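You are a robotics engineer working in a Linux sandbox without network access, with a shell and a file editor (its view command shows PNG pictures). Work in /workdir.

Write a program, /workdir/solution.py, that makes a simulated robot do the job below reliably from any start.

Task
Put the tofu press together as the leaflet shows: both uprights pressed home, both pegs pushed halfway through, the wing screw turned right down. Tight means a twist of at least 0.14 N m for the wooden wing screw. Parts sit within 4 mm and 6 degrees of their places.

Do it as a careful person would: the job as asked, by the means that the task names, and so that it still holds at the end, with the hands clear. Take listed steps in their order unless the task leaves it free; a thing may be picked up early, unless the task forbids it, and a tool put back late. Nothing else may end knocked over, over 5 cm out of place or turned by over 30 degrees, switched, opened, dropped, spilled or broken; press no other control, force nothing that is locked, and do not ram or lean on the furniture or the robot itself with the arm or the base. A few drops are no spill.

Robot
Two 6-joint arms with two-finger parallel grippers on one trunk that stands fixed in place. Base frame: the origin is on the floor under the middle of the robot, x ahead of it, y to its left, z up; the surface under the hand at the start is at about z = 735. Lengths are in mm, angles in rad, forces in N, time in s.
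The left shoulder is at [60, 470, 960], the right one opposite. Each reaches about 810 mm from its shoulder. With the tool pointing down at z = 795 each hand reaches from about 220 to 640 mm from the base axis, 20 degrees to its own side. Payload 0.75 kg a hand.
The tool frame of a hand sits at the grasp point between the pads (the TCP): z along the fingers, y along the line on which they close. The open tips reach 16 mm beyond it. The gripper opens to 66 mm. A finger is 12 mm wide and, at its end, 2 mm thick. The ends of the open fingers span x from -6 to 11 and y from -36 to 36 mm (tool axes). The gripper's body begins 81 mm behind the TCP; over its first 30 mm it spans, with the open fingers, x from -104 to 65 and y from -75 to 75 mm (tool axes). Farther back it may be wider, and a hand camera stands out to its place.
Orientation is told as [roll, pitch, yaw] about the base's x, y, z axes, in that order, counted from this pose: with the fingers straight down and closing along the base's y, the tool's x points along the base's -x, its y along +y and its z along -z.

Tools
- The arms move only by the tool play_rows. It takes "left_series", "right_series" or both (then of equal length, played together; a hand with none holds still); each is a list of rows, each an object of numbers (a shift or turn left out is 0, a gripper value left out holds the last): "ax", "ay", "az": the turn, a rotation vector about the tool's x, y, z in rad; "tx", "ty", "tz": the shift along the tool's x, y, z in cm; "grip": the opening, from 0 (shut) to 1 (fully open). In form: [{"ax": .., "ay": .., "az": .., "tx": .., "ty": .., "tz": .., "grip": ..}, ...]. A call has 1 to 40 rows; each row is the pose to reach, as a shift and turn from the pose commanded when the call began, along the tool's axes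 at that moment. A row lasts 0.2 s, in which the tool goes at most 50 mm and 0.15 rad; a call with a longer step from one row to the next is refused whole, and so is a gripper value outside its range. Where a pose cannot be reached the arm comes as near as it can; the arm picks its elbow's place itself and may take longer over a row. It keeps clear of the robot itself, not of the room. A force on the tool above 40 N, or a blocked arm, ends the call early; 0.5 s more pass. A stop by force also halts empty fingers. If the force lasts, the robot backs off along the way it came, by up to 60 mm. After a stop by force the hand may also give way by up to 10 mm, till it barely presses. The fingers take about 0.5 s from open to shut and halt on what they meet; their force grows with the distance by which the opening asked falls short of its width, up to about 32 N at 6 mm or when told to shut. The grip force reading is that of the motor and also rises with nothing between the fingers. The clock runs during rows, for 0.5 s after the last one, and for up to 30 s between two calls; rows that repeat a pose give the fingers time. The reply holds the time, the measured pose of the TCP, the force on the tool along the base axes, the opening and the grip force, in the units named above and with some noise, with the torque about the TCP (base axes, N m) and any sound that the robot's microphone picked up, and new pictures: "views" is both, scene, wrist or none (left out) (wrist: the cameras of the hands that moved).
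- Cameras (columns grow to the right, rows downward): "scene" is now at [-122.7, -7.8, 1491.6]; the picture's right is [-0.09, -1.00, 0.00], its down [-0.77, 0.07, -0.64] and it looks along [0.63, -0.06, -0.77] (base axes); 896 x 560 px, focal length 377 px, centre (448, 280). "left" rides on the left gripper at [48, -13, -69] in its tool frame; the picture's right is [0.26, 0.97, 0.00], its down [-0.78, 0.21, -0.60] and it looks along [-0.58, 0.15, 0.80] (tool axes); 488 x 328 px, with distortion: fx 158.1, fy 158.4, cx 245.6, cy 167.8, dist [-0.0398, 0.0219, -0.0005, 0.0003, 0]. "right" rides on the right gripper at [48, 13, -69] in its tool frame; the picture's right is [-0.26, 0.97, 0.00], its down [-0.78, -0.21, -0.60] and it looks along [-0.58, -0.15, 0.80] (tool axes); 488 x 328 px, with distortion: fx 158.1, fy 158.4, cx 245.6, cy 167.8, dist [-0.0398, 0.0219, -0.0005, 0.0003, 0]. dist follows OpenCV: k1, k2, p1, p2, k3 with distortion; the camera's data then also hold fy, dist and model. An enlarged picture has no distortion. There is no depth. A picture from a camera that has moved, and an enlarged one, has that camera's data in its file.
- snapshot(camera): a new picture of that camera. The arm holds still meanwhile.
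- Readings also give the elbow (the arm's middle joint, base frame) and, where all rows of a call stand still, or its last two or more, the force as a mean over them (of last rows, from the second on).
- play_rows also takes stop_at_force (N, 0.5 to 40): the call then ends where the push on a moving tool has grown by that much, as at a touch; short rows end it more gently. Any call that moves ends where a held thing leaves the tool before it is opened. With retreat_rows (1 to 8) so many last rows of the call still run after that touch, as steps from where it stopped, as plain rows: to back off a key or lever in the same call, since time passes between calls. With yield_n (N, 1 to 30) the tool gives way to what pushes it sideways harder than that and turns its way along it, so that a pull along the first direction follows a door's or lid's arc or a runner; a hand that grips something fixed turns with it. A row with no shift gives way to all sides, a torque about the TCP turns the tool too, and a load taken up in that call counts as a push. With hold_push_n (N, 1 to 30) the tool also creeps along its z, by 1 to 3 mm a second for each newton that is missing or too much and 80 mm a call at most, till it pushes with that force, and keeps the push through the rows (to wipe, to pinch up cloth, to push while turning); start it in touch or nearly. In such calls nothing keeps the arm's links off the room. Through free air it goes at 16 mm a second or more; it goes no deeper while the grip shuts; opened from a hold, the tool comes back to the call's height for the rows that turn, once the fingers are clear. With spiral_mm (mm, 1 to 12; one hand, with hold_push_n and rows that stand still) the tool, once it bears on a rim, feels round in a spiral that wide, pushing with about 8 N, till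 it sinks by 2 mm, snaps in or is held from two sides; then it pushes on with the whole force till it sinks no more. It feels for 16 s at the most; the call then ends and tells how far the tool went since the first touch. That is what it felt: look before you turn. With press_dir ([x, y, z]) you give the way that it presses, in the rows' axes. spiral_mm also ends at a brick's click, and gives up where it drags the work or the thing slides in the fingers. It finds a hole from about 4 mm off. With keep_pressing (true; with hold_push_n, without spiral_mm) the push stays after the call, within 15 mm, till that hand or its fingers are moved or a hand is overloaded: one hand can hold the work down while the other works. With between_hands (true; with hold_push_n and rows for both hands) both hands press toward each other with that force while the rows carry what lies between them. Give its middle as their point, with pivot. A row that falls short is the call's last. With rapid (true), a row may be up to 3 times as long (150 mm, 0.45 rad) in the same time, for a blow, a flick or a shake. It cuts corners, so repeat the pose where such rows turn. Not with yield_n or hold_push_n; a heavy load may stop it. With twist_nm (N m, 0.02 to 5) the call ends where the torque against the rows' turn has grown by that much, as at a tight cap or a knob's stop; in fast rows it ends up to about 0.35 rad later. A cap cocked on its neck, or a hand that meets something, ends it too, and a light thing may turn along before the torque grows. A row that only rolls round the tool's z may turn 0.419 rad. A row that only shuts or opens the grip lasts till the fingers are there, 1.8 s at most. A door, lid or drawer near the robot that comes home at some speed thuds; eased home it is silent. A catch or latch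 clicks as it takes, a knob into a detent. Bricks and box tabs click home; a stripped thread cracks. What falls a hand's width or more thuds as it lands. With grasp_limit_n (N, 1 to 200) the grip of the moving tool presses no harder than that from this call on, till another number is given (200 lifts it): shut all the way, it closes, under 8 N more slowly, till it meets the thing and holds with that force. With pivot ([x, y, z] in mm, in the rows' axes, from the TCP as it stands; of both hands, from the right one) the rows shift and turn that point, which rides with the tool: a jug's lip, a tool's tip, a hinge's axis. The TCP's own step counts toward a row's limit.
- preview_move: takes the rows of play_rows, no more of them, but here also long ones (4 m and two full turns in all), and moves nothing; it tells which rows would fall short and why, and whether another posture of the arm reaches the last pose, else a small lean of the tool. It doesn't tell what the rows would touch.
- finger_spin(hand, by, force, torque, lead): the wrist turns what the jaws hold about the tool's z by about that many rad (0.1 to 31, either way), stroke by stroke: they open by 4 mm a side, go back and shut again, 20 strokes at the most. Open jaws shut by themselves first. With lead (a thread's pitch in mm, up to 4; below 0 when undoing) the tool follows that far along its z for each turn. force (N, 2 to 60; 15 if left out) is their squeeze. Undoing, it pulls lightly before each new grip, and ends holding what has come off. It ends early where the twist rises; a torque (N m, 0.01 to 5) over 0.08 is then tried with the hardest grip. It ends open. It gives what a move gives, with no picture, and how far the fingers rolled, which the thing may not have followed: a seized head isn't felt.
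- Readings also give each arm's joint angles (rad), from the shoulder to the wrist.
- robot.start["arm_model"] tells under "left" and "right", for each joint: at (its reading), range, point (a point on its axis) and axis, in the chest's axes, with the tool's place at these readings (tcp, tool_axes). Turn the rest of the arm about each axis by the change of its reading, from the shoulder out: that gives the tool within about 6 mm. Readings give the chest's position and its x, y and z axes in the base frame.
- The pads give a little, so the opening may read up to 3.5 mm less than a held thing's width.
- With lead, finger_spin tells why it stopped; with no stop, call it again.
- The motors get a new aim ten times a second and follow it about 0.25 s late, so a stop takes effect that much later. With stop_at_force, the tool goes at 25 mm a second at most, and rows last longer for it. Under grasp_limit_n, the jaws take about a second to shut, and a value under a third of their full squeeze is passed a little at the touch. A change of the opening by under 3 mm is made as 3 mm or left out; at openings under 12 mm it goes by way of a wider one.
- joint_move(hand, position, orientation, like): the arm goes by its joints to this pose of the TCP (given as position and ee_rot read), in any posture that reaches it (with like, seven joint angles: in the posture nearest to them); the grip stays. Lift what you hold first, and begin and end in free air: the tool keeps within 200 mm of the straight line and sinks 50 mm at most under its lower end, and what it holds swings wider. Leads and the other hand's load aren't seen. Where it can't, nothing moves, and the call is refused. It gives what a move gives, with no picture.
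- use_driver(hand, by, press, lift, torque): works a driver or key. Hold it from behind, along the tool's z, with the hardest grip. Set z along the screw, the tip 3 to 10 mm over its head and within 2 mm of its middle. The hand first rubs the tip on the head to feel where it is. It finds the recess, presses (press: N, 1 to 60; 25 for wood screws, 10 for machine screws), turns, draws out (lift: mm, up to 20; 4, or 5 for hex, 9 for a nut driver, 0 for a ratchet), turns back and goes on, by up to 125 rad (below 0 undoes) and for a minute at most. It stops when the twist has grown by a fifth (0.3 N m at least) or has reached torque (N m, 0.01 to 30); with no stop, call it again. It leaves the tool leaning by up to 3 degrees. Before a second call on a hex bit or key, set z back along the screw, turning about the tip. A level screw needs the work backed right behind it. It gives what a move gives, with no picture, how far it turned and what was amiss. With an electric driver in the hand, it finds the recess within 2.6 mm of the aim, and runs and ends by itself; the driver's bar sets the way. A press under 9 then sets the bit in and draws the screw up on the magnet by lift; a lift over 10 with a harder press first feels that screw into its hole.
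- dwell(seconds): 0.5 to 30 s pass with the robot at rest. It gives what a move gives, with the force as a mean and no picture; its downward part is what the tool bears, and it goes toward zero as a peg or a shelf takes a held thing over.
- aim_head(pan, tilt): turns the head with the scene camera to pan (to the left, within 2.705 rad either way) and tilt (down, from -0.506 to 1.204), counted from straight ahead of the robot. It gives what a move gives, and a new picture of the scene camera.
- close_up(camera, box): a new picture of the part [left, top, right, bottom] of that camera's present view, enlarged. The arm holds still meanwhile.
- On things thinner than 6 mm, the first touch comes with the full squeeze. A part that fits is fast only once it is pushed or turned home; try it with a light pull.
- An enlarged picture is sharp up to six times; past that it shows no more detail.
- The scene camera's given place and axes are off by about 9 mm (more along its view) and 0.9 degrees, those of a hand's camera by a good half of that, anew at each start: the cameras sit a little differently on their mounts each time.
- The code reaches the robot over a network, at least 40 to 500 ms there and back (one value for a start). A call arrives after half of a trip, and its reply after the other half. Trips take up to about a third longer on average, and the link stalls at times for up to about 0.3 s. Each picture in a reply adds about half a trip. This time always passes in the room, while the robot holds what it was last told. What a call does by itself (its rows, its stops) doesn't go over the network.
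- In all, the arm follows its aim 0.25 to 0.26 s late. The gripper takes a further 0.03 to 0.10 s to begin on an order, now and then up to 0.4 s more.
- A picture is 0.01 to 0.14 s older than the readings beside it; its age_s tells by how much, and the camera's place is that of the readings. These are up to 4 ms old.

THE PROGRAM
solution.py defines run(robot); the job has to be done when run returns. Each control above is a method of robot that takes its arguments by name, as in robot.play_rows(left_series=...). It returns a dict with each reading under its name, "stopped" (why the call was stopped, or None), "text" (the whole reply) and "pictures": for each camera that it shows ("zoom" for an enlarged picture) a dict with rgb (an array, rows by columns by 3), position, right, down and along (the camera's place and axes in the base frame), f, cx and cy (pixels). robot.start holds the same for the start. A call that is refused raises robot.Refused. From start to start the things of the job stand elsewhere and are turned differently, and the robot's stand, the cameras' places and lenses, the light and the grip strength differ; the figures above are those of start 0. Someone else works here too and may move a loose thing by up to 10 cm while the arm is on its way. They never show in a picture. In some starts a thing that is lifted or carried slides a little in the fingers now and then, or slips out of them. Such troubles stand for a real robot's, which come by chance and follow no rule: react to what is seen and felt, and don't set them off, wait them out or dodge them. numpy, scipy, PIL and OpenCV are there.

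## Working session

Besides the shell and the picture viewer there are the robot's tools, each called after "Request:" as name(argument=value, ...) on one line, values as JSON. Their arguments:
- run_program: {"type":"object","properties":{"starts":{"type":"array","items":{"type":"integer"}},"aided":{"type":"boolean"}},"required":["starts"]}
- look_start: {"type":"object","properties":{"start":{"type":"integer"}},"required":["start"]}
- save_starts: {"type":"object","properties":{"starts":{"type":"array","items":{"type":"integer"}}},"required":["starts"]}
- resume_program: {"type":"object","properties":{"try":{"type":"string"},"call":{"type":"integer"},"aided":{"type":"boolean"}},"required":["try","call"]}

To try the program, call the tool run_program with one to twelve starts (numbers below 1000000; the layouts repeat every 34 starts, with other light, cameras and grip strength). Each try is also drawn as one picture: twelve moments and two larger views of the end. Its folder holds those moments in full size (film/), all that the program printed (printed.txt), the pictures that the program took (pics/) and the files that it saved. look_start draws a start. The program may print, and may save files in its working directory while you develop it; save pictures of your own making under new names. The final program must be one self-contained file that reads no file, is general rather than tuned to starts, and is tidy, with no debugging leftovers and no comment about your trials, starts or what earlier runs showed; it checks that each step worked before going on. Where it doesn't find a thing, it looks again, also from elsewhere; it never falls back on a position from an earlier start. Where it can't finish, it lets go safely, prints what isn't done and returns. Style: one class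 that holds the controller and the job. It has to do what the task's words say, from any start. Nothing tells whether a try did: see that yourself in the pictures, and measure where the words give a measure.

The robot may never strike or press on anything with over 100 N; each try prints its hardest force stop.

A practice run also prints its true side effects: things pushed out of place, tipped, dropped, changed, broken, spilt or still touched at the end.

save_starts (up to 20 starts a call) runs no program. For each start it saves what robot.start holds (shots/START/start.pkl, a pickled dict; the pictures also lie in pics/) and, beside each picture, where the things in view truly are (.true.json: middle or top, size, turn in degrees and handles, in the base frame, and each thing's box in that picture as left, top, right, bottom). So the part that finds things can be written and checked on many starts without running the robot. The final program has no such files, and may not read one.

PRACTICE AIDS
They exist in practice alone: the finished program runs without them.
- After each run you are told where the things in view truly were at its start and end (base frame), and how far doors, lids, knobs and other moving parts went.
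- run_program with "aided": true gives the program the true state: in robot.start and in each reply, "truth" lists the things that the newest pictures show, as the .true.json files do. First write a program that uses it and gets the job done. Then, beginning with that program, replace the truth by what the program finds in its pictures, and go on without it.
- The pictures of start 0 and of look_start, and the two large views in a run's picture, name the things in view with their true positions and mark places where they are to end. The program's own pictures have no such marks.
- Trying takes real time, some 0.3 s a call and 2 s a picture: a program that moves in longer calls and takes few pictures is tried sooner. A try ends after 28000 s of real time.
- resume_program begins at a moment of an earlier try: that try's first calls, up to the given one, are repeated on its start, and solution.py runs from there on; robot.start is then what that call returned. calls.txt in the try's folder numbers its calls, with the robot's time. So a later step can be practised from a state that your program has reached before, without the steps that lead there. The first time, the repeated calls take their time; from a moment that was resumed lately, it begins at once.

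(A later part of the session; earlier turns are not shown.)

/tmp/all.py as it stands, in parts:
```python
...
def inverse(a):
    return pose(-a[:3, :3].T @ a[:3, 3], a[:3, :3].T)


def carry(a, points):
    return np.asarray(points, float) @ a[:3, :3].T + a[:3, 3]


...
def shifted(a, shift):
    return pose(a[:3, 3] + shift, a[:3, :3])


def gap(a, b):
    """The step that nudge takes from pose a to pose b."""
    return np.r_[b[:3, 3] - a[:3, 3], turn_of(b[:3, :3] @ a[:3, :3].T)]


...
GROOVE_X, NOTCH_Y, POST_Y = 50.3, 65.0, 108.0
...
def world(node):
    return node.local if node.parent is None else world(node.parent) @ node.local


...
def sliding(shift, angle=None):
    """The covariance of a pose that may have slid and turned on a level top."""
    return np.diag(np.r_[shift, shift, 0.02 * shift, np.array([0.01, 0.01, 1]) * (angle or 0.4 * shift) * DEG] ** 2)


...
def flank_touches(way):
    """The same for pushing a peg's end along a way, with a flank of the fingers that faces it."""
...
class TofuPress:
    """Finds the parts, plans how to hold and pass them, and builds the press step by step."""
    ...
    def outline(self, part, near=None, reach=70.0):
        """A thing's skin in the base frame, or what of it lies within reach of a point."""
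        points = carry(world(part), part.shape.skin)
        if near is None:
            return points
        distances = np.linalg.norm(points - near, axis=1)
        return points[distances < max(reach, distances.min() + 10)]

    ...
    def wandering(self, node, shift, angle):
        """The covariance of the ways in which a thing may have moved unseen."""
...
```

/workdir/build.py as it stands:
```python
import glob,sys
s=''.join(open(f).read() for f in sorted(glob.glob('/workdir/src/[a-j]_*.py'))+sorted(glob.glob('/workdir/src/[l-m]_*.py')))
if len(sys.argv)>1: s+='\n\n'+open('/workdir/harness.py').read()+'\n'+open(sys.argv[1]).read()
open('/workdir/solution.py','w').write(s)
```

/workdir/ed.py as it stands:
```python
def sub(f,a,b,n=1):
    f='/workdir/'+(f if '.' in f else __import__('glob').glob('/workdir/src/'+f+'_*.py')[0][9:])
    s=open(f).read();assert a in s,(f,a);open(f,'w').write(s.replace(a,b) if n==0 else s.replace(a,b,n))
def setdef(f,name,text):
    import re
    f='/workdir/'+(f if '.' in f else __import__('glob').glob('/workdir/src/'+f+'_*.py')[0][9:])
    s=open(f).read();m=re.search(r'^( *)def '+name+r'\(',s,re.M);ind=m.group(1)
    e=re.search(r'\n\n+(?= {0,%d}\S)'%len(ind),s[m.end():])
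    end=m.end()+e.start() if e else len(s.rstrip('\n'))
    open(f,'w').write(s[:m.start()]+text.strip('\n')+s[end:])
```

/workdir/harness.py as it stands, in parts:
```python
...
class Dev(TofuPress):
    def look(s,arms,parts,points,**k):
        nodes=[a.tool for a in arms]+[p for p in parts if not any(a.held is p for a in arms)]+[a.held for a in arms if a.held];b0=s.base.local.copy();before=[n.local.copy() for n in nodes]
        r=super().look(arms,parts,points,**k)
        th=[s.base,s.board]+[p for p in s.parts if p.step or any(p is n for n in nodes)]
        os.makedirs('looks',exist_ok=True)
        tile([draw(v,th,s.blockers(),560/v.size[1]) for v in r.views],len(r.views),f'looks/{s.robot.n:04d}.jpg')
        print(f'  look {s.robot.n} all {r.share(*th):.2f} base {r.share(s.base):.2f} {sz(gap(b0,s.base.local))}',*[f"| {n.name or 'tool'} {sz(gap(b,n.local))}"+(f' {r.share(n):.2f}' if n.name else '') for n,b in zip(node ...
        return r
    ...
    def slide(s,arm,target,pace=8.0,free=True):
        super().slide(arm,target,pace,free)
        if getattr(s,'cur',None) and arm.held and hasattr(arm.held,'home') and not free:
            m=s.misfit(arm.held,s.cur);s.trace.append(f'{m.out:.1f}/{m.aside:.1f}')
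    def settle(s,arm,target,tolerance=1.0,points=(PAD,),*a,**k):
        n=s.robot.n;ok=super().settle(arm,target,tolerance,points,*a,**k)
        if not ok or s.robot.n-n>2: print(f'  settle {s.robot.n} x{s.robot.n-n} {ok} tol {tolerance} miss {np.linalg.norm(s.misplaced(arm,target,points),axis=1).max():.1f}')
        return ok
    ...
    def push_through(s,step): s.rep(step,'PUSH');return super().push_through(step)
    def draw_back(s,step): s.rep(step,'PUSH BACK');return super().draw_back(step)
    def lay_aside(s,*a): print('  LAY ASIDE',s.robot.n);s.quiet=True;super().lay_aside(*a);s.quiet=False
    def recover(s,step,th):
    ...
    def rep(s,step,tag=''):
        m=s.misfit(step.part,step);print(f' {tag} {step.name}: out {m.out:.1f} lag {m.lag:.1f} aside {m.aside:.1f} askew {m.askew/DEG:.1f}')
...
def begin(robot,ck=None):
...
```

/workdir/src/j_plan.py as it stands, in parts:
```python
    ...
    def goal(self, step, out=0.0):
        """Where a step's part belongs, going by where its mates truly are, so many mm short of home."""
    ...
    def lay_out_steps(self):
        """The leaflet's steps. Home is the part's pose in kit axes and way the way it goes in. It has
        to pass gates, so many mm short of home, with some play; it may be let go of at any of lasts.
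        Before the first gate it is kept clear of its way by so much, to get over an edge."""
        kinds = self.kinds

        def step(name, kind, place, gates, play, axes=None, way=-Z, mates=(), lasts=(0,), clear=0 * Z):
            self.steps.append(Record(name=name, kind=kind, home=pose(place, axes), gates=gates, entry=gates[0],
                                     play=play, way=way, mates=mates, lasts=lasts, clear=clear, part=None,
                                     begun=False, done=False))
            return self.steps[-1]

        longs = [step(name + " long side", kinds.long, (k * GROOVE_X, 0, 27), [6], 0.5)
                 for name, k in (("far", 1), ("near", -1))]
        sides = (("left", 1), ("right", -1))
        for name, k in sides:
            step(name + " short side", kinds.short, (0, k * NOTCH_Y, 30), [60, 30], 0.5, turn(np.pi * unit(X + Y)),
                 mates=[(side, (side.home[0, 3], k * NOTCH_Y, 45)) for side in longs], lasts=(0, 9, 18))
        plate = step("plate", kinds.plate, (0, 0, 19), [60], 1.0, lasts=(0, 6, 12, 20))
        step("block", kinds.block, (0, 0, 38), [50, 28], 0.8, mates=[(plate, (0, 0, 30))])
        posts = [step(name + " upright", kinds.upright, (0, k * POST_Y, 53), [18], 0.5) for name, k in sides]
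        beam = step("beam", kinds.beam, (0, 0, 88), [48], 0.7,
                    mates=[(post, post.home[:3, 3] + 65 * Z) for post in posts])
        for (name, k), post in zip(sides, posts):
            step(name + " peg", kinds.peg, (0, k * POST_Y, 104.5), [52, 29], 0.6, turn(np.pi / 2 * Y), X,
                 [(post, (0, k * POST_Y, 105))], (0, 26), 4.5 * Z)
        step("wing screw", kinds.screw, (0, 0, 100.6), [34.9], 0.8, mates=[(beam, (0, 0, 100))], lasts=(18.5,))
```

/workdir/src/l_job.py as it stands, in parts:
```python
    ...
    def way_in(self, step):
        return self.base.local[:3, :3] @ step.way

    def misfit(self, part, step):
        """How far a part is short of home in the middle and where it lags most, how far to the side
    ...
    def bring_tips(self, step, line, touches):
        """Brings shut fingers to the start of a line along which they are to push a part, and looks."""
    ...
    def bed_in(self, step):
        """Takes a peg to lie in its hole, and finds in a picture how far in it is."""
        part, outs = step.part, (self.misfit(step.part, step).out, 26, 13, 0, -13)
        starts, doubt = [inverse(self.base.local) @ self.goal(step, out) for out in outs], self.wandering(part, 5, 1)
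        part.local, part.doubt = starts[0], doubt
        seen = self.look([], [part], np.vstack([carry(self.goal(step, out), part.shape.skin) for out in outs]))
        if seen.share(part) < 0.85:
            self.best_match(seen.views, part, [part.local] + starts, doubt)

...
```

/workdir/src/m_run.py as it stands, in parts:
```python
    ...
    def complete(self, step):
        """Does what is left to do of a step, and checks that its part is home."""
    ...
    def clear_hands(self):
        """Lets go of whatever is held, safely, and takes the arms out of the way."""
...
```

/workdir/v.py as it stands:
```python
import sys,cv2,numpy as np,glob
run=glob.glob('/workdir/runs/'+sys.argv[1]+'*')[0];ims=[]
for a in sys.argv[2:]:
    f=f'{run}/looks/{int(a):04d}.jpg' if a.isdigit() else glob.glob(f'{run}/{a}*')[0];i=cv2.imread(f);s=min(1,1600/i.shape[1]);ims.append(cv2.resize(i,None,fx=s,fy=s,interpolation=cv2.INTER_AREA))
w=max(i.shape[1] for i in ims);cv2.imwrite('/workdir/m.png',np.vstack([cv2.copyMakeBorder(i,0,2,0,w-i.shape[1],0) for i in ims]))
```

```bash
cd /workdir && for r in runs/03[0-9]_start*; do echo $r; sed -n '/## left peg/,/## wing screw/p' $r/printed.txt | grep -E "feed|PUSH|held|look .*base [0-9.]+ ([2-9]|[1-9][0-9])\.[0-9]/" | awk '{ if ($1=="look") print "   BASE",$7; else print }' | sed 's/ F \[.*//' | cut -c1-170 | grep -vE "feed [0-9]+ (5[0-9]|6[0-9])\.[0-9]/[0-9.]+( [456][0-9]\.[0-9]/[0-9.]+)*$"; done | head -150
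```

```text
runs/030_start106
  feed 523 43.6/1.6 34.8/0.8 26.2/1.0 17.3/1.0 8.5/1.2 5.3/1.0 4.1/1.2 2.8/1.3 1.2/1.1 0.9/1.1
 held left peg: out 1.1 lag 1.1 aside 1.2 askew 0.1
  feed 561 44.8/0.6 34.1/0.6 28.5/0.7 25.8/0.6
 held right peg: out 25.7 lag 25.8 aside 0.6 askew 0.6
 PUSH right peg: out 27.2 lag 27.2 aside 0.6 askew 0.3
 held right peg: out 0.5 lag 0.6 aside 0.8 askew 0.5
runs/030_start109
  feed 548 44.8/0.9 35.6/1.7 26.9/1.7 17.5/1.9 8.1/1.8 3.5/1.6 1.8/1.5 -0.4/1.5
 held left peg: out -0.4 lag -0.3 aside 0.5 askew 1.3
  feed 589 45.3/1.2 36.0/0.4 28.6/0.1 27.2/0.9 26.7/1.0
 held right peg: out 26.7 lag 26.7 aside 1.2 askew 0.5
 PUSH right peg: out 29.7 lag 29.7 aside 0.8 askew 1.3
 held right peg: out -0.1 lag -0.0 aside 0.7 askew 1.4
 PUSH left peg: out 3.7 lag 3.7 aside 0.6 askew 0.7
 held left peg: out 0.4 lag 0.5 aside 0.4 askew 0.8
 PUSH right peg: out -2.5 lag -2.3 aside 0.6 askew 2.6
 held right peg: out -0.7 lag -0.5 aside 0.4 askew 2.8
runs/030_start132
  feed 529 45.5/1.0 35.2/1.0 24.9/1.0 14.6/1.1 3.0/2.3 -0.4/1.3
 held left peg: out -0.0 lag 0.0 aside 1.3 askew 0.7
  feed 575 44.1/0.6 33.9/1.0 30.2/0.5 28.4/0.5 26.5/1.4
 held right peg: out 26.2 lag 26.2 aside 1.2 askew 0.2
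 PUSH right peg: out 27.8 lag 28.0 aside 0.6 askew 1.8
 held right peg: out -0.5 lag -0.3 aside 0.7 askew 1.8
 PUSH left peg: out 3.2 lag 3.2 aside 0.7 askew 1.0
 held left peg: out 0.3 lag 0.4 aside 0.6 askew 1.0
runs/030_start135
  feed 503 45.2/0.6 33.8/1.1 23.9/0.9 13.5/1.2 3.8/0.9 1.7/1.0 1.0/1.2 0.8/1.2
 held left peg: out 1.0 lag 1.1 aside 1.3 askew 0.4
  feed 539 43.4/1.3 31.6/1.1 26.4/0.9
 held right peg: out 26.2 lag 26.3 aside 0.9 askew 0.6
 PUSH right peg: out 28.0 lag 28.0 aside 0.6 askew 0.1
 held right peg: out -0.2 lag -0.2 aside 1.1 askew 0.4
 PUSH right peg: out -2.2 lag -2.2 aside 0.7 askew 0.1
 held right peg: out 0.0 lag 0.0 aside 0.6 askew 0.3
runs/031_start137
  feed 657 45.9/0.1 36.1/0.3 26.5/0.2 17.0/0.2 7.7/0.2 4.3/0.3 2.0/0.4 0.1/0.4
 held left peg: out 0.6 lag 0.6 aside 1.2 askew 1.3
runs/031_start138
   BASE 5.9/1.9
   BASE 3.5/1.4
  feed 885 45.2/1.4 33.9/1.4 23.2/1.2 11.1/2.0 3.1/1.2 -0.4/1.4
 held left peg: out -0.2 lag -0.2 aside 1.5 askew 0.4
runs/031_start141
  feed 1330 45.3/1.4 36.2/1.8 28.0/1.6 19.8/1.7 11.8/1.6 5.2/2.0 3.5/2.2 2.7/2.0 2.2/2.2 1.7/2.4
 held left peg: out 3.0 lag 3.1 aside 2.2 askew 1.0
runs/031_start147
  feed 549 46.9/0.8 38.6/1.0 29.9/0.6 21.4/0.7 13.5/0.7 5.6/0.7 3.2/0.7 2.0/0.9 -0.3/1.1
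 held left peg: out -0.2 lag -0.1 aside 1.8 askew 1.4
runs/032_start175
  feed 796 45.9/7.8 39.3/4.9
   BASE 2.1/0.9
  feed 802 44.7/8.0 24.1/9.0 6.1/6.4 1.9/2.5 -4.4/3.5
 held left peg: out 1.7 lag 15.8 aside 20.8 askew 33.3
runs/032_start178
  feed 580 46.9/0.8 37.6/0.9 27.3/1.0 17.1/0.5 7.3/0.7 3.8/0.4 1.1/0.3 0.8/0.3
 held left peg: out 1.1 lag 1.2 aside 0.8 askew 0.6
  feed 633 45.6/0.2 35.8/1.1 30.2/0.9 27.6/0.9 26.4/0.7
 held right peg: out 27.1 lag 27.2 aside 0.8 askew 1.8
 PUSH right peg: out 27.7 lag 27.8 aside 0.7 askew 1.5
 held right peg: out 0.3 lag 0.4 aside 0.6 askew 2.0
 PUSH right peg: out -2.4 lag -2.4 aside 0.8 askew 0.9
 held right peg: out 0.3 lag 0.4 aside 1.0 askew 1.1
runs/032_start182
  feed 550 45.5/0.9 35.5/0.9 24.3/0.5 14.6/1.1 3.8/1.0 1.2/1.1 0.3/1.1
 held left peg: out -0.0 lag -0.0 aside 0.9 askew 0.4
  feed 589 45.2/1.0 35.7/0.6 28.3/0.8 26.7/0.6 26.6/0.4
 held right peg: out 26.4 lag 26.4 aside 0.5 askew 0.6
 PUSH right peg: out 29.3 lag 29.3 aside 0.6 askew 0.5
 held right peg: out 0.2 lag 0.3 aside 1.1 askew 0.6
 PUSH right peg: out -3.1 lag -2.9 aside 0.6 askew 2.8
 held right peg: out 0.3 lag 0.5 aside 0.1 askew 2.8
 PUSH left peg: out 3.1 lag 3.1 aside 0.6 askew 0.3
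 held left peg: out 0.8 lag 0.8 aside 0.6 askew 0.6
 PUSH right peg: out -2.5 lag -2.4 aside 0.7 askew 0.8
 held right peg: out -0.1 lag -0.1 aside 1.2 askew 0.8
runs/032_start190
  feed 604 44.9/0.8 35.3/1.0 25.9/0.9 16.2/0.6 6.8/0.2 2.9/1.3 0.7/0.6 0.1/0.6
 held left peg: out 0.2 lag 0.2 aside 0.1 askew 0.0
  feed 642 44.8/0.3 34.4/1.2 28.6/1.3 25.7/1.3
 held right peg: out 26.1 lag 26.1 aside 1.8 askew 0.4
 PUSH right peg: out 28.2 lag 28.3 aside 0.7 askew 1.7
 held right peg: out 0.4 lag 0.5 aside 1.6 askew 1.1
   BASE 8.3/0.1
 PUSH right peg: out 11.9 lag 11.9 aside 0.5 askew 0.3
 held right peg: out -0.2 lag -0.2 aside 0.7 askew 1.1
 PUSH right peg: out 2.5 lag 2.6 aside 0.6 askew 1.2
 held right peg: out -0.2 lag -0.1 aside 0.9 askew 1.5
runs/033_start175
runs/034_start175
runs/035_start175
runs/036_start184
  feed 560 45.6/0.4 34.5/0.2 23.9/1.4 12.8/0.9 2.6/0.8 -0.3/0.7
 held left peg: out -0.1 lag -0.1 aside 0.4 askew 0.4
  feed 600 45.9/2.5 36.1/1.1 28.7/1.4 26.1/1.3
 held right peg: out 26.3 lag 26.4 aside 1.2 askew 0.9
 PUSH right peg: out 27.4 lag 27.4 aside 0.6 askew 0.3
 held right peg: out -0.0 lag -0.0 aside 0.8 askew 0.1
 PUSH left peg: out 3.0 lag 3.0 aside 0.8 askew 0.4
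 held left peg: out -0.3 lag -0.2 aside 0.2 askew 0.3
 PUSH right peg: out -3.7 lag -3.7 aside 0.7 askew 0.4
 held right peg: out 0.9 lag 0.9 aside 0.3 askew 0.4
runs/036_start187
runs/036_start189
   BASE 11.7/4.1
   BASE 6.5/2.3
  feed 514 47.8/2.1 34.2/3.6 21.3/3.0 9.1/3.4 0.8/3.5 -1.5/3.2
   BASE 14.8/5.2
 held left peg: out 25.5 lag 26.4 aside 6.4 askew 6.5
 PUSH left peg: out 29.2 lag 29.6 aside 1.3 askew 4.5
 held left peg: out 0.4 lag 0.9 aside 1.7 askew 4.2
   BASE 17.6/4.5
  feed 589 45.4/1.2 34.1/0.6 22.6/0.8 11.3/0.9 2.2/1.0 0.4/0.6
 held right peg: out -0.0 lag 0.0 aside 0.7 askew 0.9
 PUSH left peg: out 5.4 lag 5.5 aside 0.6 askew 2.0
 PUSH left peg: out 24.0 lag 24.4 aside 0.9 askew 3.9
 held left peg: out 0.1 lag 0.4 aside 0.6 askew 3.6
runs/036_start209
  feed 487 44.6/0.8 33.6/0.6 24.0/0.4 13.4/0.8 3.4/1.3 -0.6/0.9
 held left peg: out -0.6 lag -0.5 aside 0.6 askew 0.2
  feed 523 44.5/0.2 34.1/0.4 27.7/0.4 25.7/0.6
 held right peg: out 25.6 lag 25.6 aside 0.3 askew 0.7
 PUSH right peg: out 27.6 lag 27.7 aside 0.6 askew 1.2
 held right peg: out 0.9 lag 1.0 aside 0.3 askew 1.6
runs/037_start187
runs/038_start189
  feed 501 45.7/0.7 36.0/0.1 32.2/0.6 29.9/0.3 27.2/0.7 24.7/0.5 21.6/0.4
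  feed 508 22.1/0.6 12.4/0.5 3.5/0.9 1.9/0.9 0.9/0.2 0.3/0.1
 held left peg: out -0.2 lag -0.1 aside 1.0 askew 1.8
  feed 570 45.5/1.5 36.0/1.1 31.0/1.0 29.1/1.1 27.7/1.3 24.5/0.6 22.6/0.7 21.3/0.7
  feed 575 21.5/0.7 10.6/0.9 3.9/0.8 -0.0/0.8
 held right peg: out -0.3 lag -0.3 aside 0.7 askew 0.3
runs/039_start204
  feed 543 44.4/1.3 35.2/0.1 33.2/0.4 31.5/0.7 29.5/0.7 27.2/0.1 24.6/0.6 23.2/0.6 23.1/0.6
  feed 550 23.4/0.5 14.2/0.2 4.6/0.7 2.1/0.6 1.0/0.5 0.7/0.4
 held left peg: out 0.0 lag 0.1 aside 0.4 askew 0.8
  feed 588 44.6/1.7 34.4/1.5 31.7/1.4 28.2/1.2 25.8/1.4
 held right peg: out 25.8 lag 25.9 aside 1.0 askew 1.1
 PUSH right peg: out 27.1 lag 27.1 aside 0.6 askew 1.1
 held right peg: out -0.5 lag -0.5 aside 1.0 askew 0.2
   BASE 3.9/1.3
 PUSH right peg: out 4.3 lag 4.3 aside 0.3 askew 0.1
 held right peg: out 0.2 lag 0.2 aside 0.4 askew 0.2
runs/039_start207
  feed 558 45.2/0.4 34.3/0.3 31.4/0.8 28.1/0.8 25.6/1.1 23.0/0.6 21.2/1.2
  feed 563 21.1/1.0 10.2/1.1 3.2/0.7 0.6/0.8
 held left peg: out 0.5 lag 0.5 aside 0.7 askew 0.3
  feed 603 44.2/2.9 32.7/2.6 30.7/2.5 29.8/2.3 28.4/1.2 25.3/1.5
 held right peg: out 25.1 lag 25.1 aside 1.1 askew 1.0
```

```bash
cd /workdir && head -30 runs/040_start207/printed.txt; ls runs/040_start207/looks; python3 v.py 040_start207 616 626 631; awk '$1>=612 && $1<=625' runs/040_start207/calls.txt | cut -c1-200
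```

```text
== ck 583 fetched t=0 real=2
  look 586 all 0.88 base 0.69 0.1/0.0 | tool 0.3/0.1 | upright 0.0/0.0 0.99 | peg 0.2/0.1 0.96
  settle 588 x2 False tol 0.6 miss 0.9
  look 590 all 0.88 base 0.70 0.0/0.0 | tool 0.3/0.0 | upright 0.0/0.0 0.99 | peg 0.1/0.3 0.97
  settle 593 x3 True tol 0.6 miss 0.7
  feed 598 55.6/0.5 51.5/1.1 49.1/1.0 48.1/1.5 47.6/1.2 45.2/0.7 F [ 1.  -0.6 -2. ]
  look 600 all 0.89 base 0.82 0.1/0.0 | tool 0.2/0.1 | upright 0.0/0.1 0.99 | peg 0.1/1.0 0.94
  feed 604 45.2/0.9 34.3/0.8 30.6/1.0 27.2/0.8 25.4/0.9 F [-11.4  -6.3   0.2]
  look 606 all 0.90 base 0.88 0.2/0.0 | tool 0.2/0.1 | upright 0.1/0.1 0.99 | peg 0.4/0.5 0.96
 held right peg: out 25.5 lag 25.5 aside 0.6 askew 1.1
== ck 610 peg t=995.5 real=60
  look 611 all 0.96 base 0.99 0.1/0.0 | peg 2.9/1.4 0.96
  look 612 all 0.96 base 0.99 0.1/0.0 | peg 0.0/0.0 0.96 | upright 0.1/0.1 0.95
 PUSH right peg: out 28.3 lag 28.4 aside 0.2 askew 1.4
  look 616 all 0.90 base 0.97 0.0/0.0 | tool 0.5/0.1 | peg 0.1/0.0 0.79 | upright 0.3/0.1 0.93
  settle 619 x3 True tol 1.0 miss 1.0
  settle 622 x2 False tol 1.0 miss 3.6
  look 626 all 0.91 base 1.00 7.4/2.1 | peg 1.7/0.0 0.60
  best_match 626 peg 0.98
  look 627 all 0.95 base 1.00 0.0/0.0 | peg 0.2/0.0 0.98 | upright 0.1/0.0 0.96
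 PUSH right peg: out 14.1 lag 14.1 aside 0.0 askew 0.3
  look 631 all 0.92 base 1.00 0.0/0.0 | tool 0.4/0.1 | peg 0.1/0.0 0.80 | upright 0.1/0.1 0.95
  settle 634 x3 True tol 1.0 miss 0.5
  look 641 all 0.95 base 1.00 0.1/0.0 | peg 1.0/1.8 0.96
  look 642 all 0.95 base 1.00 0.0/0.0 | peg 0.0/0.1 0.96 | upright 0.0/0.0 0.95
 DONE right peg: out 1.0 lag 1.1 aside 0.1 askew 1.9
  look 643 all 0.95 base 1.00 0.0/0.0 | peg 0.1/1.8 0.97
  look 644 all 0.96 base 1.00 0.0/0.0 | peg 0.0/0.1 0.97 | upright 0.0/0.0 0.97
 PUSH right peg: out 10.0 lag 10.2 aside 0.1 askew 1.8
  look 648 all 0.96 base 0.99 0.1/0.0 | tool 0.7/0.2 | peg 0.0/0.1 0.97 | upright 0.1/0.0 0.97
0586.jpg
0590.jpg
0600.jpg
0606.jpg
0611.jpg
0612.jpg
0616.jpg
0626.jpg
0627.jpg
0631.jpg
0641.jpg
0642.jpg
0643.jpg
0644.jpg
0648.jpg
0655.jpg
0656.jpg
0657.jpg
0658.jpg
612 996.5 s close_up
613 998.1 s play_rows
614 1004.0 s play_rows
615 1004.1 s close_up
616 1004.4 s close_up
617 1006.6 s play_rows
618 1008.2 s play_rows
619 1009.9 s play_rows
620 1013.1 s play_rows
621 1015.2 s play_rows
622 1017.1 s play_rows
623 1019.4 s play_rows
624 1025.2 s play_rows
625 1026.1 s joint_move
```

View /workdir/m.png

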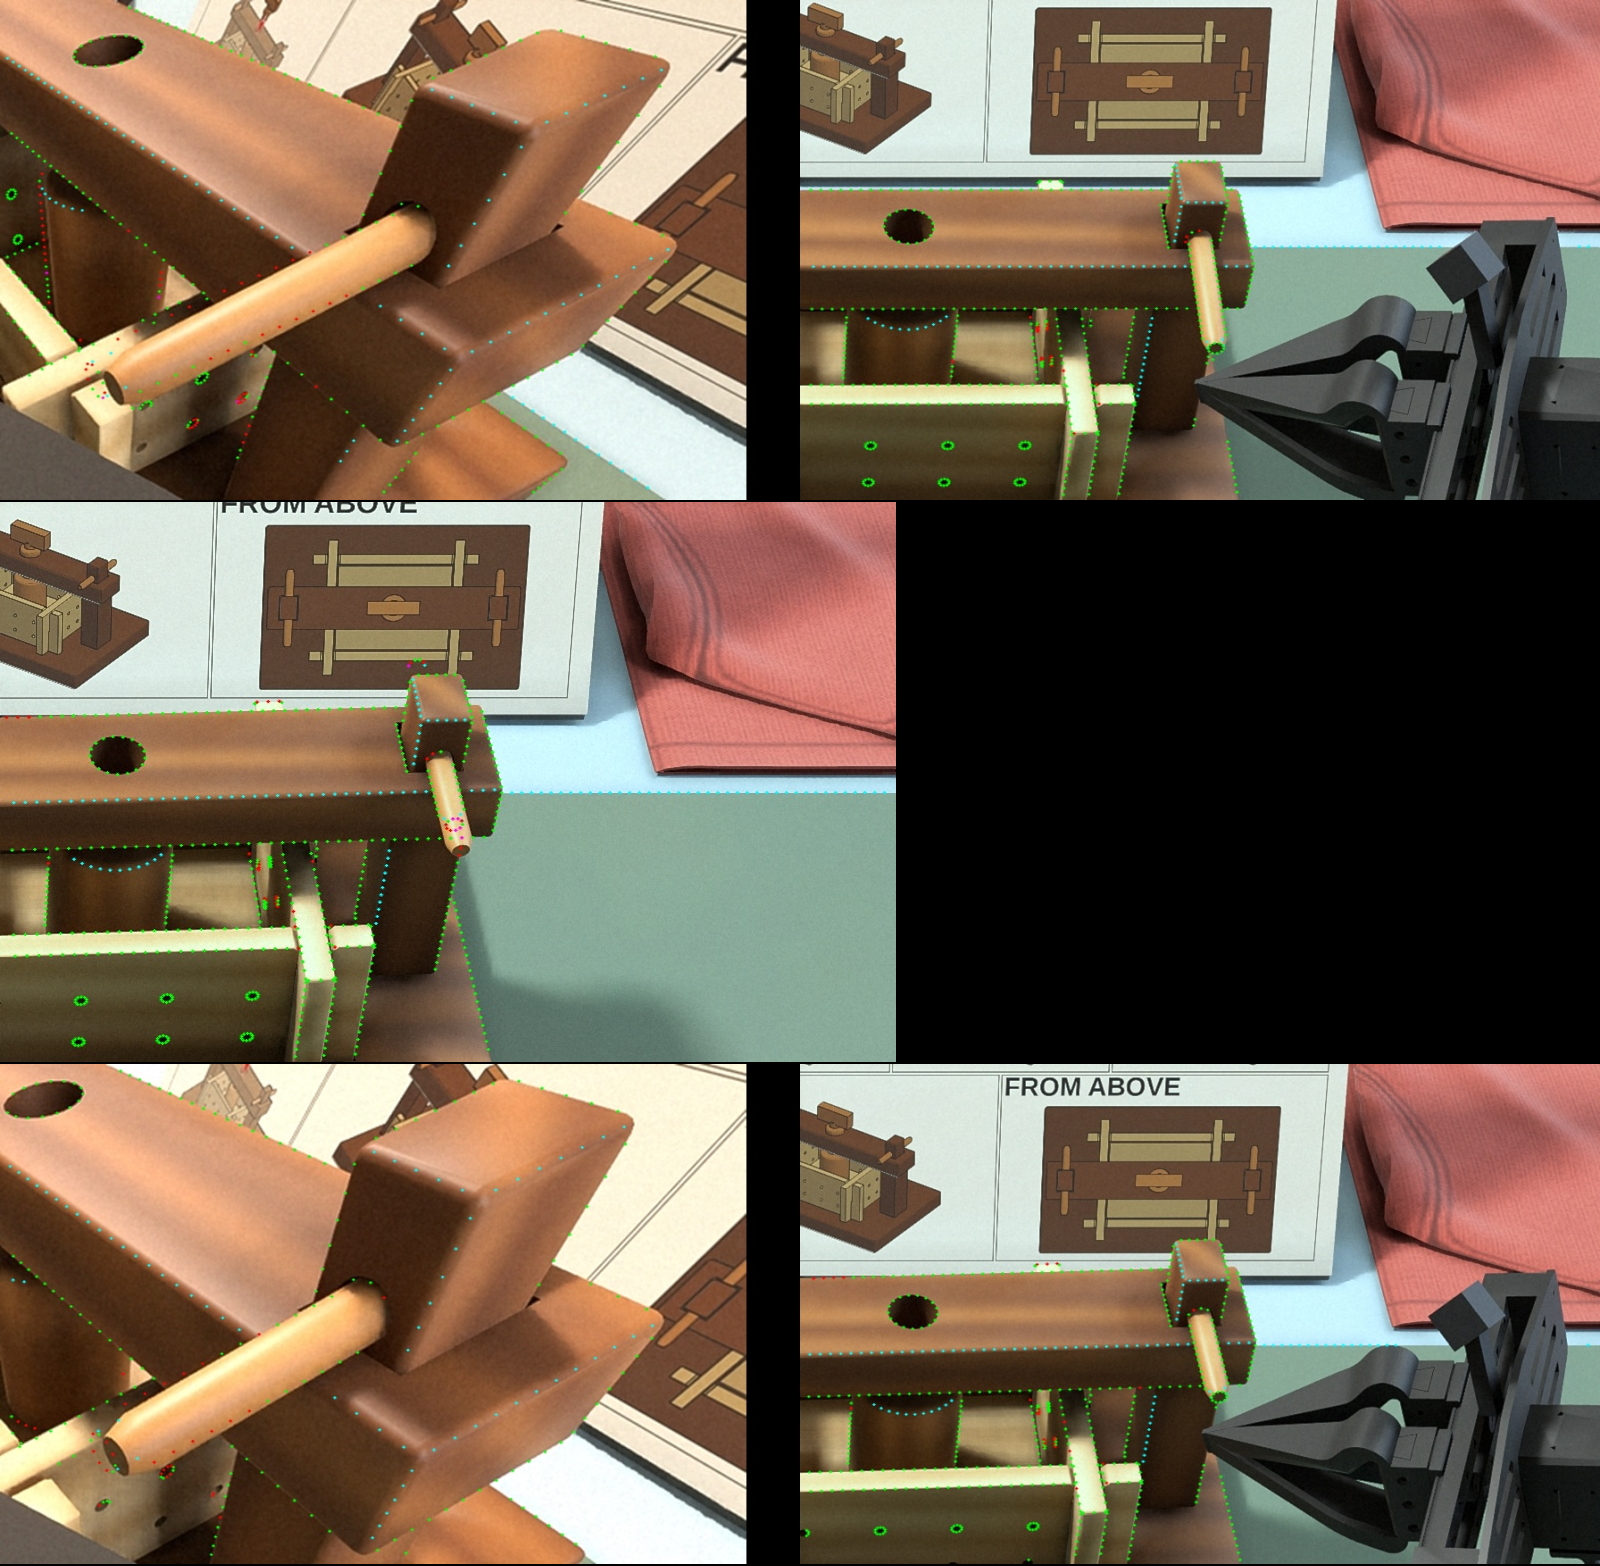

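View /workdir/runs/039_start207/film.png

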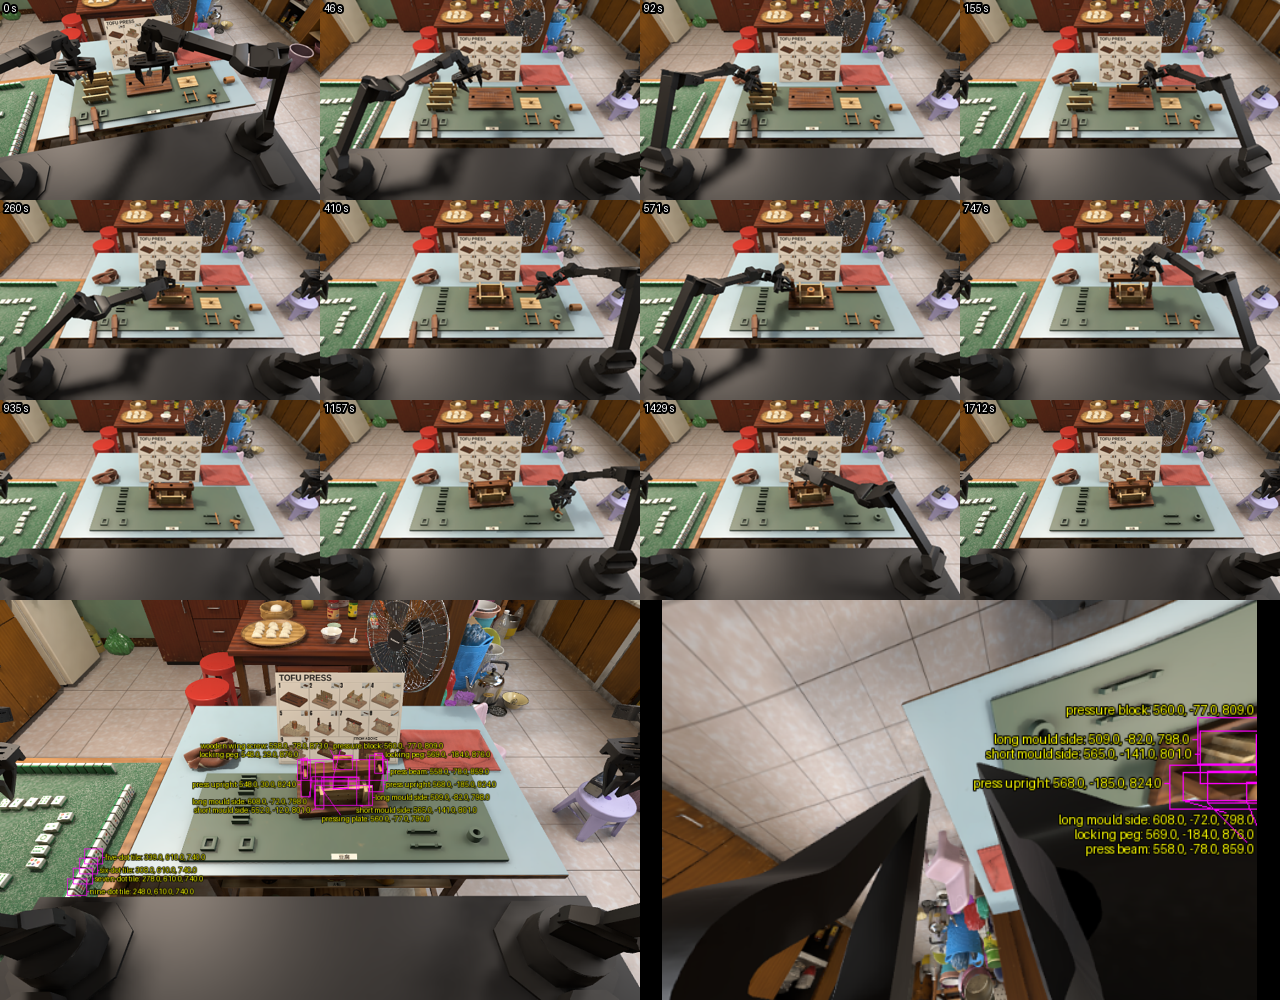

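```bash
cd /workdir && cat > x9.py <<'E'
def run(robot):
    c=begin(robot,'040_start207/ck_610.pkl')
    step=c.steps[10];part=step.part
    c.bed_in(step)
    way, out = c.way_in(step), c.misfit(step.part, step).out
    end = -40 * np.sign(way @ world(part)[:3, 2]) * Z
    arm, tool_at = c.bring_tips(step, carry(world(part), end) + np.outer((-18, 0, out), way), flank_touches(way))
    point, out = carry(world(part), end), c.misfit(part, step).out
    c.settle(arm, tool_at(point - 5 * way), 1.0, tries=3)
    b0=c.base.local.copy();t0=tool_at(point);print(t0)
    for d in np.arange(-1,out+1,2.5):
        c.slide(arm, tool_at(point + d * way), 4.0)
        g=gap(t0,arm.tool.local)[:3]@b0[:3,:3];F=arm.force
        part.doubt=c.wandering(part,2,1);c.base.doubt=c.base.doubt+sliding(1)
        TofuPress.look(c,[],[part],c.outline(part))
        print(f'd {d:.1f} tool',g,'F',F,f'out {c.misfit(part,step).out:.1f} end',carry(inverse(c.base.local)@world(part),end),'base',gap(b0,c.base.local)*U)
E
python3 build.py x9.py
```

```text
(no output)
```

Request:
resume_program(try="040_start207", call=610)

```text
start 207: the program ran to its end; ended at 1043 s after 33 calls; force stops 0; side effects: tp peg2 is still touched; picture: runs/041_start207/film.png
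truly, at the start (base frame, mm): long mould side middle [625.0, 220.0, 780.0], turned -90.0 degrees; short mould side middle [510.0, 220.0, 777.0], turned -90.0 degrees; locking peg middle [385.0, -280.0, 761.0], turned -90.0 degrees; long mould side middle [570.0, 220.0, 780.0], turned -90.0 degrees; short mould side middle [455.0, 220.0, 777.0], turned -90.0 degrees; locking peg middle [385.0, -335.0, 761.0], turned -90.0 degrees; pressing plate middle [505.0, -325.0, 766.0], turned -90.0 degrees; pressure block middle [468.0, -587.0, 757.0], turned -178.0 degrees; press beam middle [618.0, -385.0, 759.0], turned -90.0 degrees; press upright middle [294.0, 339.0, 751.0], turned 180.0 degrees; press upright middle [340.0, 231.0, 760.0], turned 118.0 degrees; wooden wing screw middle [344.0, -427.0, 762.0], turned 78.0 degrees; tofu press board middle [490.0, -80.0, 753.0], turned -90.0 degrees; tofu press base middle [540.0, -80.0, 759.0], turned -90.0 degrees
truly, at the end (base frame, mm): long mould side middle [497.0, -81.0, 798.0], turned -88.0 degrees; short mould side middle [550.0, -144.0, 801.0], turned -178.0 degrees; locking peg middle [543.0, 27.0, 876.0], turned 92.0 degrees; long mould side middle [597.0, -78.0, 798.0], turned -88.0 degrees; short mould side middle [545.0, -14.0, 801.0], turned 3.0 degrees; locking peg middle [539.0, -188.0, 876.0], turned -90.0 degrees; pressing plate middle [548.0, -80.0, 790.0], turned -88.0 degrees; pressure block middle [549.0, -79.0, 809.0], turned -160.0 degrees; press beam middle [548.0, -79.0, 859.0], turned -88.0 degrees; press upright middle [543.0, 28.0, 824.0], turned 92.0 degrees; press upright middle [551.0, -188.0, 824.0], turned 92.0 degrees; wooden wing screw middle [344.0, -427.0, 762.0], turned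 78.0 degrees; tofu press base middle [547.0, -80.0, 759.0], turned -88.0 degrees; tofu press board middle [490.0, -80.0, 753.0], turned -90.0 degrees; six-dot tile middle [308.0, 610.0, 740.0], turned -1.0 degrees; seven-dot tile middle [278.0, 610.0, 740.0], turned 0.0 degrees
  look 611 all 0.96 base 0.99 0.1/0.0 | peg 2.9/1.4 0.97
  look 615 all 0.90 base 0.97 0.0/0.0 | tool 0.5/0.1 | peg 0.1/0.0 0.78 | upright 0.2/0.1 0.93
[[   0.1    0.9    0.3  468. ]
 [   0.3   -0.3    0.9 -182.4]
 [   0.9    0.1   -0.3  874.8]
 [   0.     0.     0.     1. ]]
d -1.0 tool [-2.2  1.  -0.7] F [-4.9 -0.7  0.2] out 28.2 end [ -68.2 -107.5  104.2] base [ 0.1 -0.   0.  -0.  -0.  -0. ]
d 1.5 tool [ 1.1  1.2 -0.1] F [-5.8 -1.2  0. ] out 28.2 end [ -68.2 -107.5  104.2] base [ 0.1 -0.  -0.  -0.  -0.  -0. ]
d 4.0 tool [ 4.4 -0.   0.1] F [-4.1 -0.8  0.9] out 28.2 end [ -68.2 -107.4  104.2] base [ 0.1 -0.   0.  -0.  -0.  -0. ]
d 6.5 tool [6.2 0.3 0.5] F [-4.5 -0.7  2.4] out 28.2 end [ -68.1 -107.   104.2] base [ 0. -0.  0. -0. -0. -0.]
d 9.0 tool [7.  1.7 0.4] F [-9.6 -2.6  4.1] out 27.8 end [ -67.7 -105.6  104.1] base [ 0.1  0.  -0.  -0.  -0.  -0. ]
d 11.5 tool [8.2 2.9 0.3] F [-6.8 -2.4  3.8] out 27.3 end [ -67.2 -104.4  104.1] base [ 0.1  0.  -0.  -0.  -0.   0. ]
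d 14.0 tool [10.3  3.4  0.1] F [-7.5 -0.9  2.4] out 26.9 end [ -66.8 -103.5  104.1] base [ 0.5  0.2  0.  -0.  -0.   0.2]
d 16.5 tool [12.8  3.3  0.1] F [-10.1  -1.1   6.1] out 26.8 end [ -66.7 -103.2  104.1] base [ 1.4  0.2  0.  -0.  -0.   0.6]
d 19.0 tool [16.5  2.6  0.5] F [-7.2 -3.1  3.2] out 26.9 end [ -66.7 -103.3  104.1] base [ 3.   0.   0.  -0.  -0.   1.1]
d 21.5 tool [21.5 -0.1  0.5] F [-8.2 -1.2  6. ] out 27.2 end [ -67.1 -105.   104.1] base [ 3.9 -0.1  0.  -0.  -0.   1.4]
d 24.0 tool [25.3 -1.6  0.4] F [-7.2 -1.7  3.6] out 28.0 end [ -68.  -106.9  104.2] base [ 4.5 -0.1  0.  -0.  -0.   1.6]
d 26.5 tool [26.3  0.9 -0.5] F [-7.2 -2.2  2. ] out 27.4 end [ -67.4 -107.2  104.2] base [ 4.8 -0.1  0.  -0.  -0.   1.6]
d 29.0 tool [28.1  1.5 -0.4] F [-6.2 -0.4  2.8] out 26.7 end [ -66.7 -107.   104.2] base [ 5.3 -0.   0.  -0.  -0.   1.8]
```

```bash
cd /workdir && ls runs/041_start207/pics | grep png | tr '\n' ' '; python3 - <<'E'
import cv2,glob,numpy as np
fs=sorted(glob.glob('runs/041_start207/pics/*zoom.png'))[-13:]
ims=[cv2.resize(cv2.imread(f),None,fx=.55,fy=.55,interpolation=cv2.INTER_AREA) for f in fs[:12]]
cv2.imwrite('m.png',np.vstack([np.hstack(ims[i:i+3]) for i in range(0,12,3)]))
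E
```

```text
668_zoom.png 672_zoom.png 673_zoom.png 677_zoom.png 679_zoom.png 681_zoom.png 683_zoom.png 685_zoom.png 687_zoom.png 689_zoom.png 691_zoom.png 693_zoom.png 695_zoom.png 697_zoom.png 699_zoom.png 701_zoom.png 
```

View /workdir/m.png

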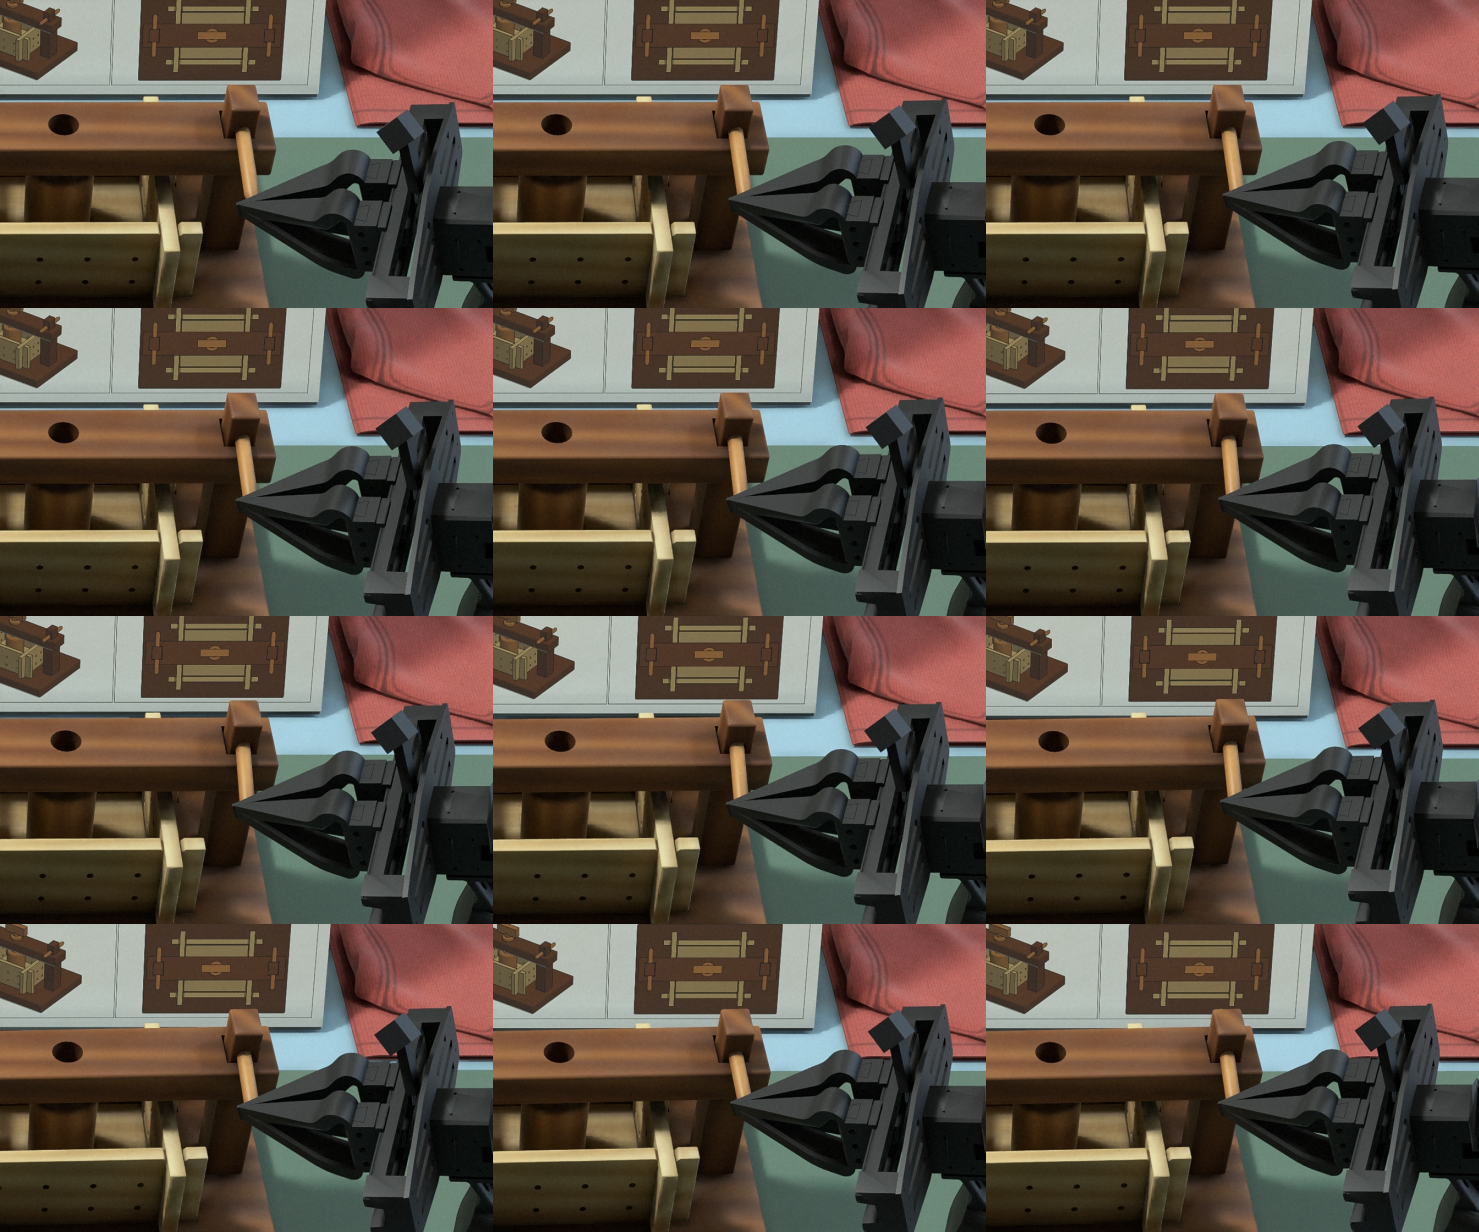

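```bash
cd /workdir && export OMP_NUM_THREADS=1 OPENBLAS_NUM_THREADS=1 && cp -r src /tmp/src_flank && cp /tmp/src_before_push/*.py src/ && grep -n "self.trunk" src/h_arm.py src/j_plan.py | head && python3 - <<'E'
from ed import *
sub('harness.py','''    def draw_back(s,step): s.rep(step,'PUSH BACK');return super().draw_back(step)
''','')
sub('j','(0, k * POST_Y, 104.5)','(0, k * POST_Y, 105.1)')
sub('j','(0, 26), 4.5 * Z)','(0, 26), 4 * Z)')
sub('l','''        """Takes a peg to lie in its hole, and finds in a picture how far in it is."""
        part, outs = step.part, (self.misfit(step.part, step).out, 26, 13, 0, -13)
        starts, doubt = [inverse(self.base.local) @ self.goal(step, out) for out in outs], self.wandering(part, 5, 1)
''','''        """Takes a peg to lie on the bottom of its hole, and finds in a picture how far in it is."""
        part, outs = step.part, (self.misfit(step.part, step).out, 26, 13, 0, -13)
        starts = [inverse(self.base.local) @ shifted(self.goal(step, out), -0.6 * Z) for out in outs]
        doubt = self.wandering(part, 5, 1)
''')
sub('l','''        self.base.doubt = self.base.doubt + sliding(0.1 * abs(self.misfit(part, step).out))
        self.settle(arm, self.goal(step) @ inverse(part.local), 1.0, tries=3, pace=4.0)
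''','''        out, middle = self.misfit(part, step).out, [part.local[:3, 3]]
        self.base.doubt = self.base.doubt + sliding(0.1 * abs(out))
        if out > 10:
            self.settle(arm, self.goal(step, out) @ inverse(part.local), 0.5, middle, self.way_in(step), 3, 4.0)
        self.settle(arm, self.goal(step) @ inverse(part.local), 1.0, tries=3, pace=4.0)
''')
sub('l','''        """Takes a peg anew by a free end and leads it on till it stands out equally on both sides."""''','''        """Takes a peg anew by a free end, lifts it to the middle of its hole and leads it on till it stands
        out equally on both sides."""''')
E
cat > x9.py <<'E'
def run(robot):
    c=begin(robot,'040_start207/ck_610.pkl')
    step=c.steps[10];part=step.part
    for k in range(3):
        c.complete(step);c.rep(step,'DONE');c.clear_hands()
        if k==2: break
        h=step.home.copy();step.home=shifted(h,25*-X)
        c.push_through(step);step.home=h;c.clear_hands();print('---- drawn back')
    print('base',c.base.local[:3,3])
E
python3 build.py x9.py
```

```text
src/h_arm.py:14:        self.trunk = frame(pose(), shape=trunk_shape([arm.shoulder for arm in self.arms]))
src/h_arm.py:15:        self.guard = frame(pose(), self.trunk, guard_shape())
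src/h_arm.py:65:        self.trunk.local = pose(np.mean([each.error[6:9] for each in self.arms], axis=0))
src/h_arm.py:201:        nodes = [self.trunk, self.guard, self.table, self.board, self.base] + self.parts
src/j_plan.py:60:        room = hand_room(self.trunk.local @ read, openings, solids_of([self.guard]), 30.0)
```

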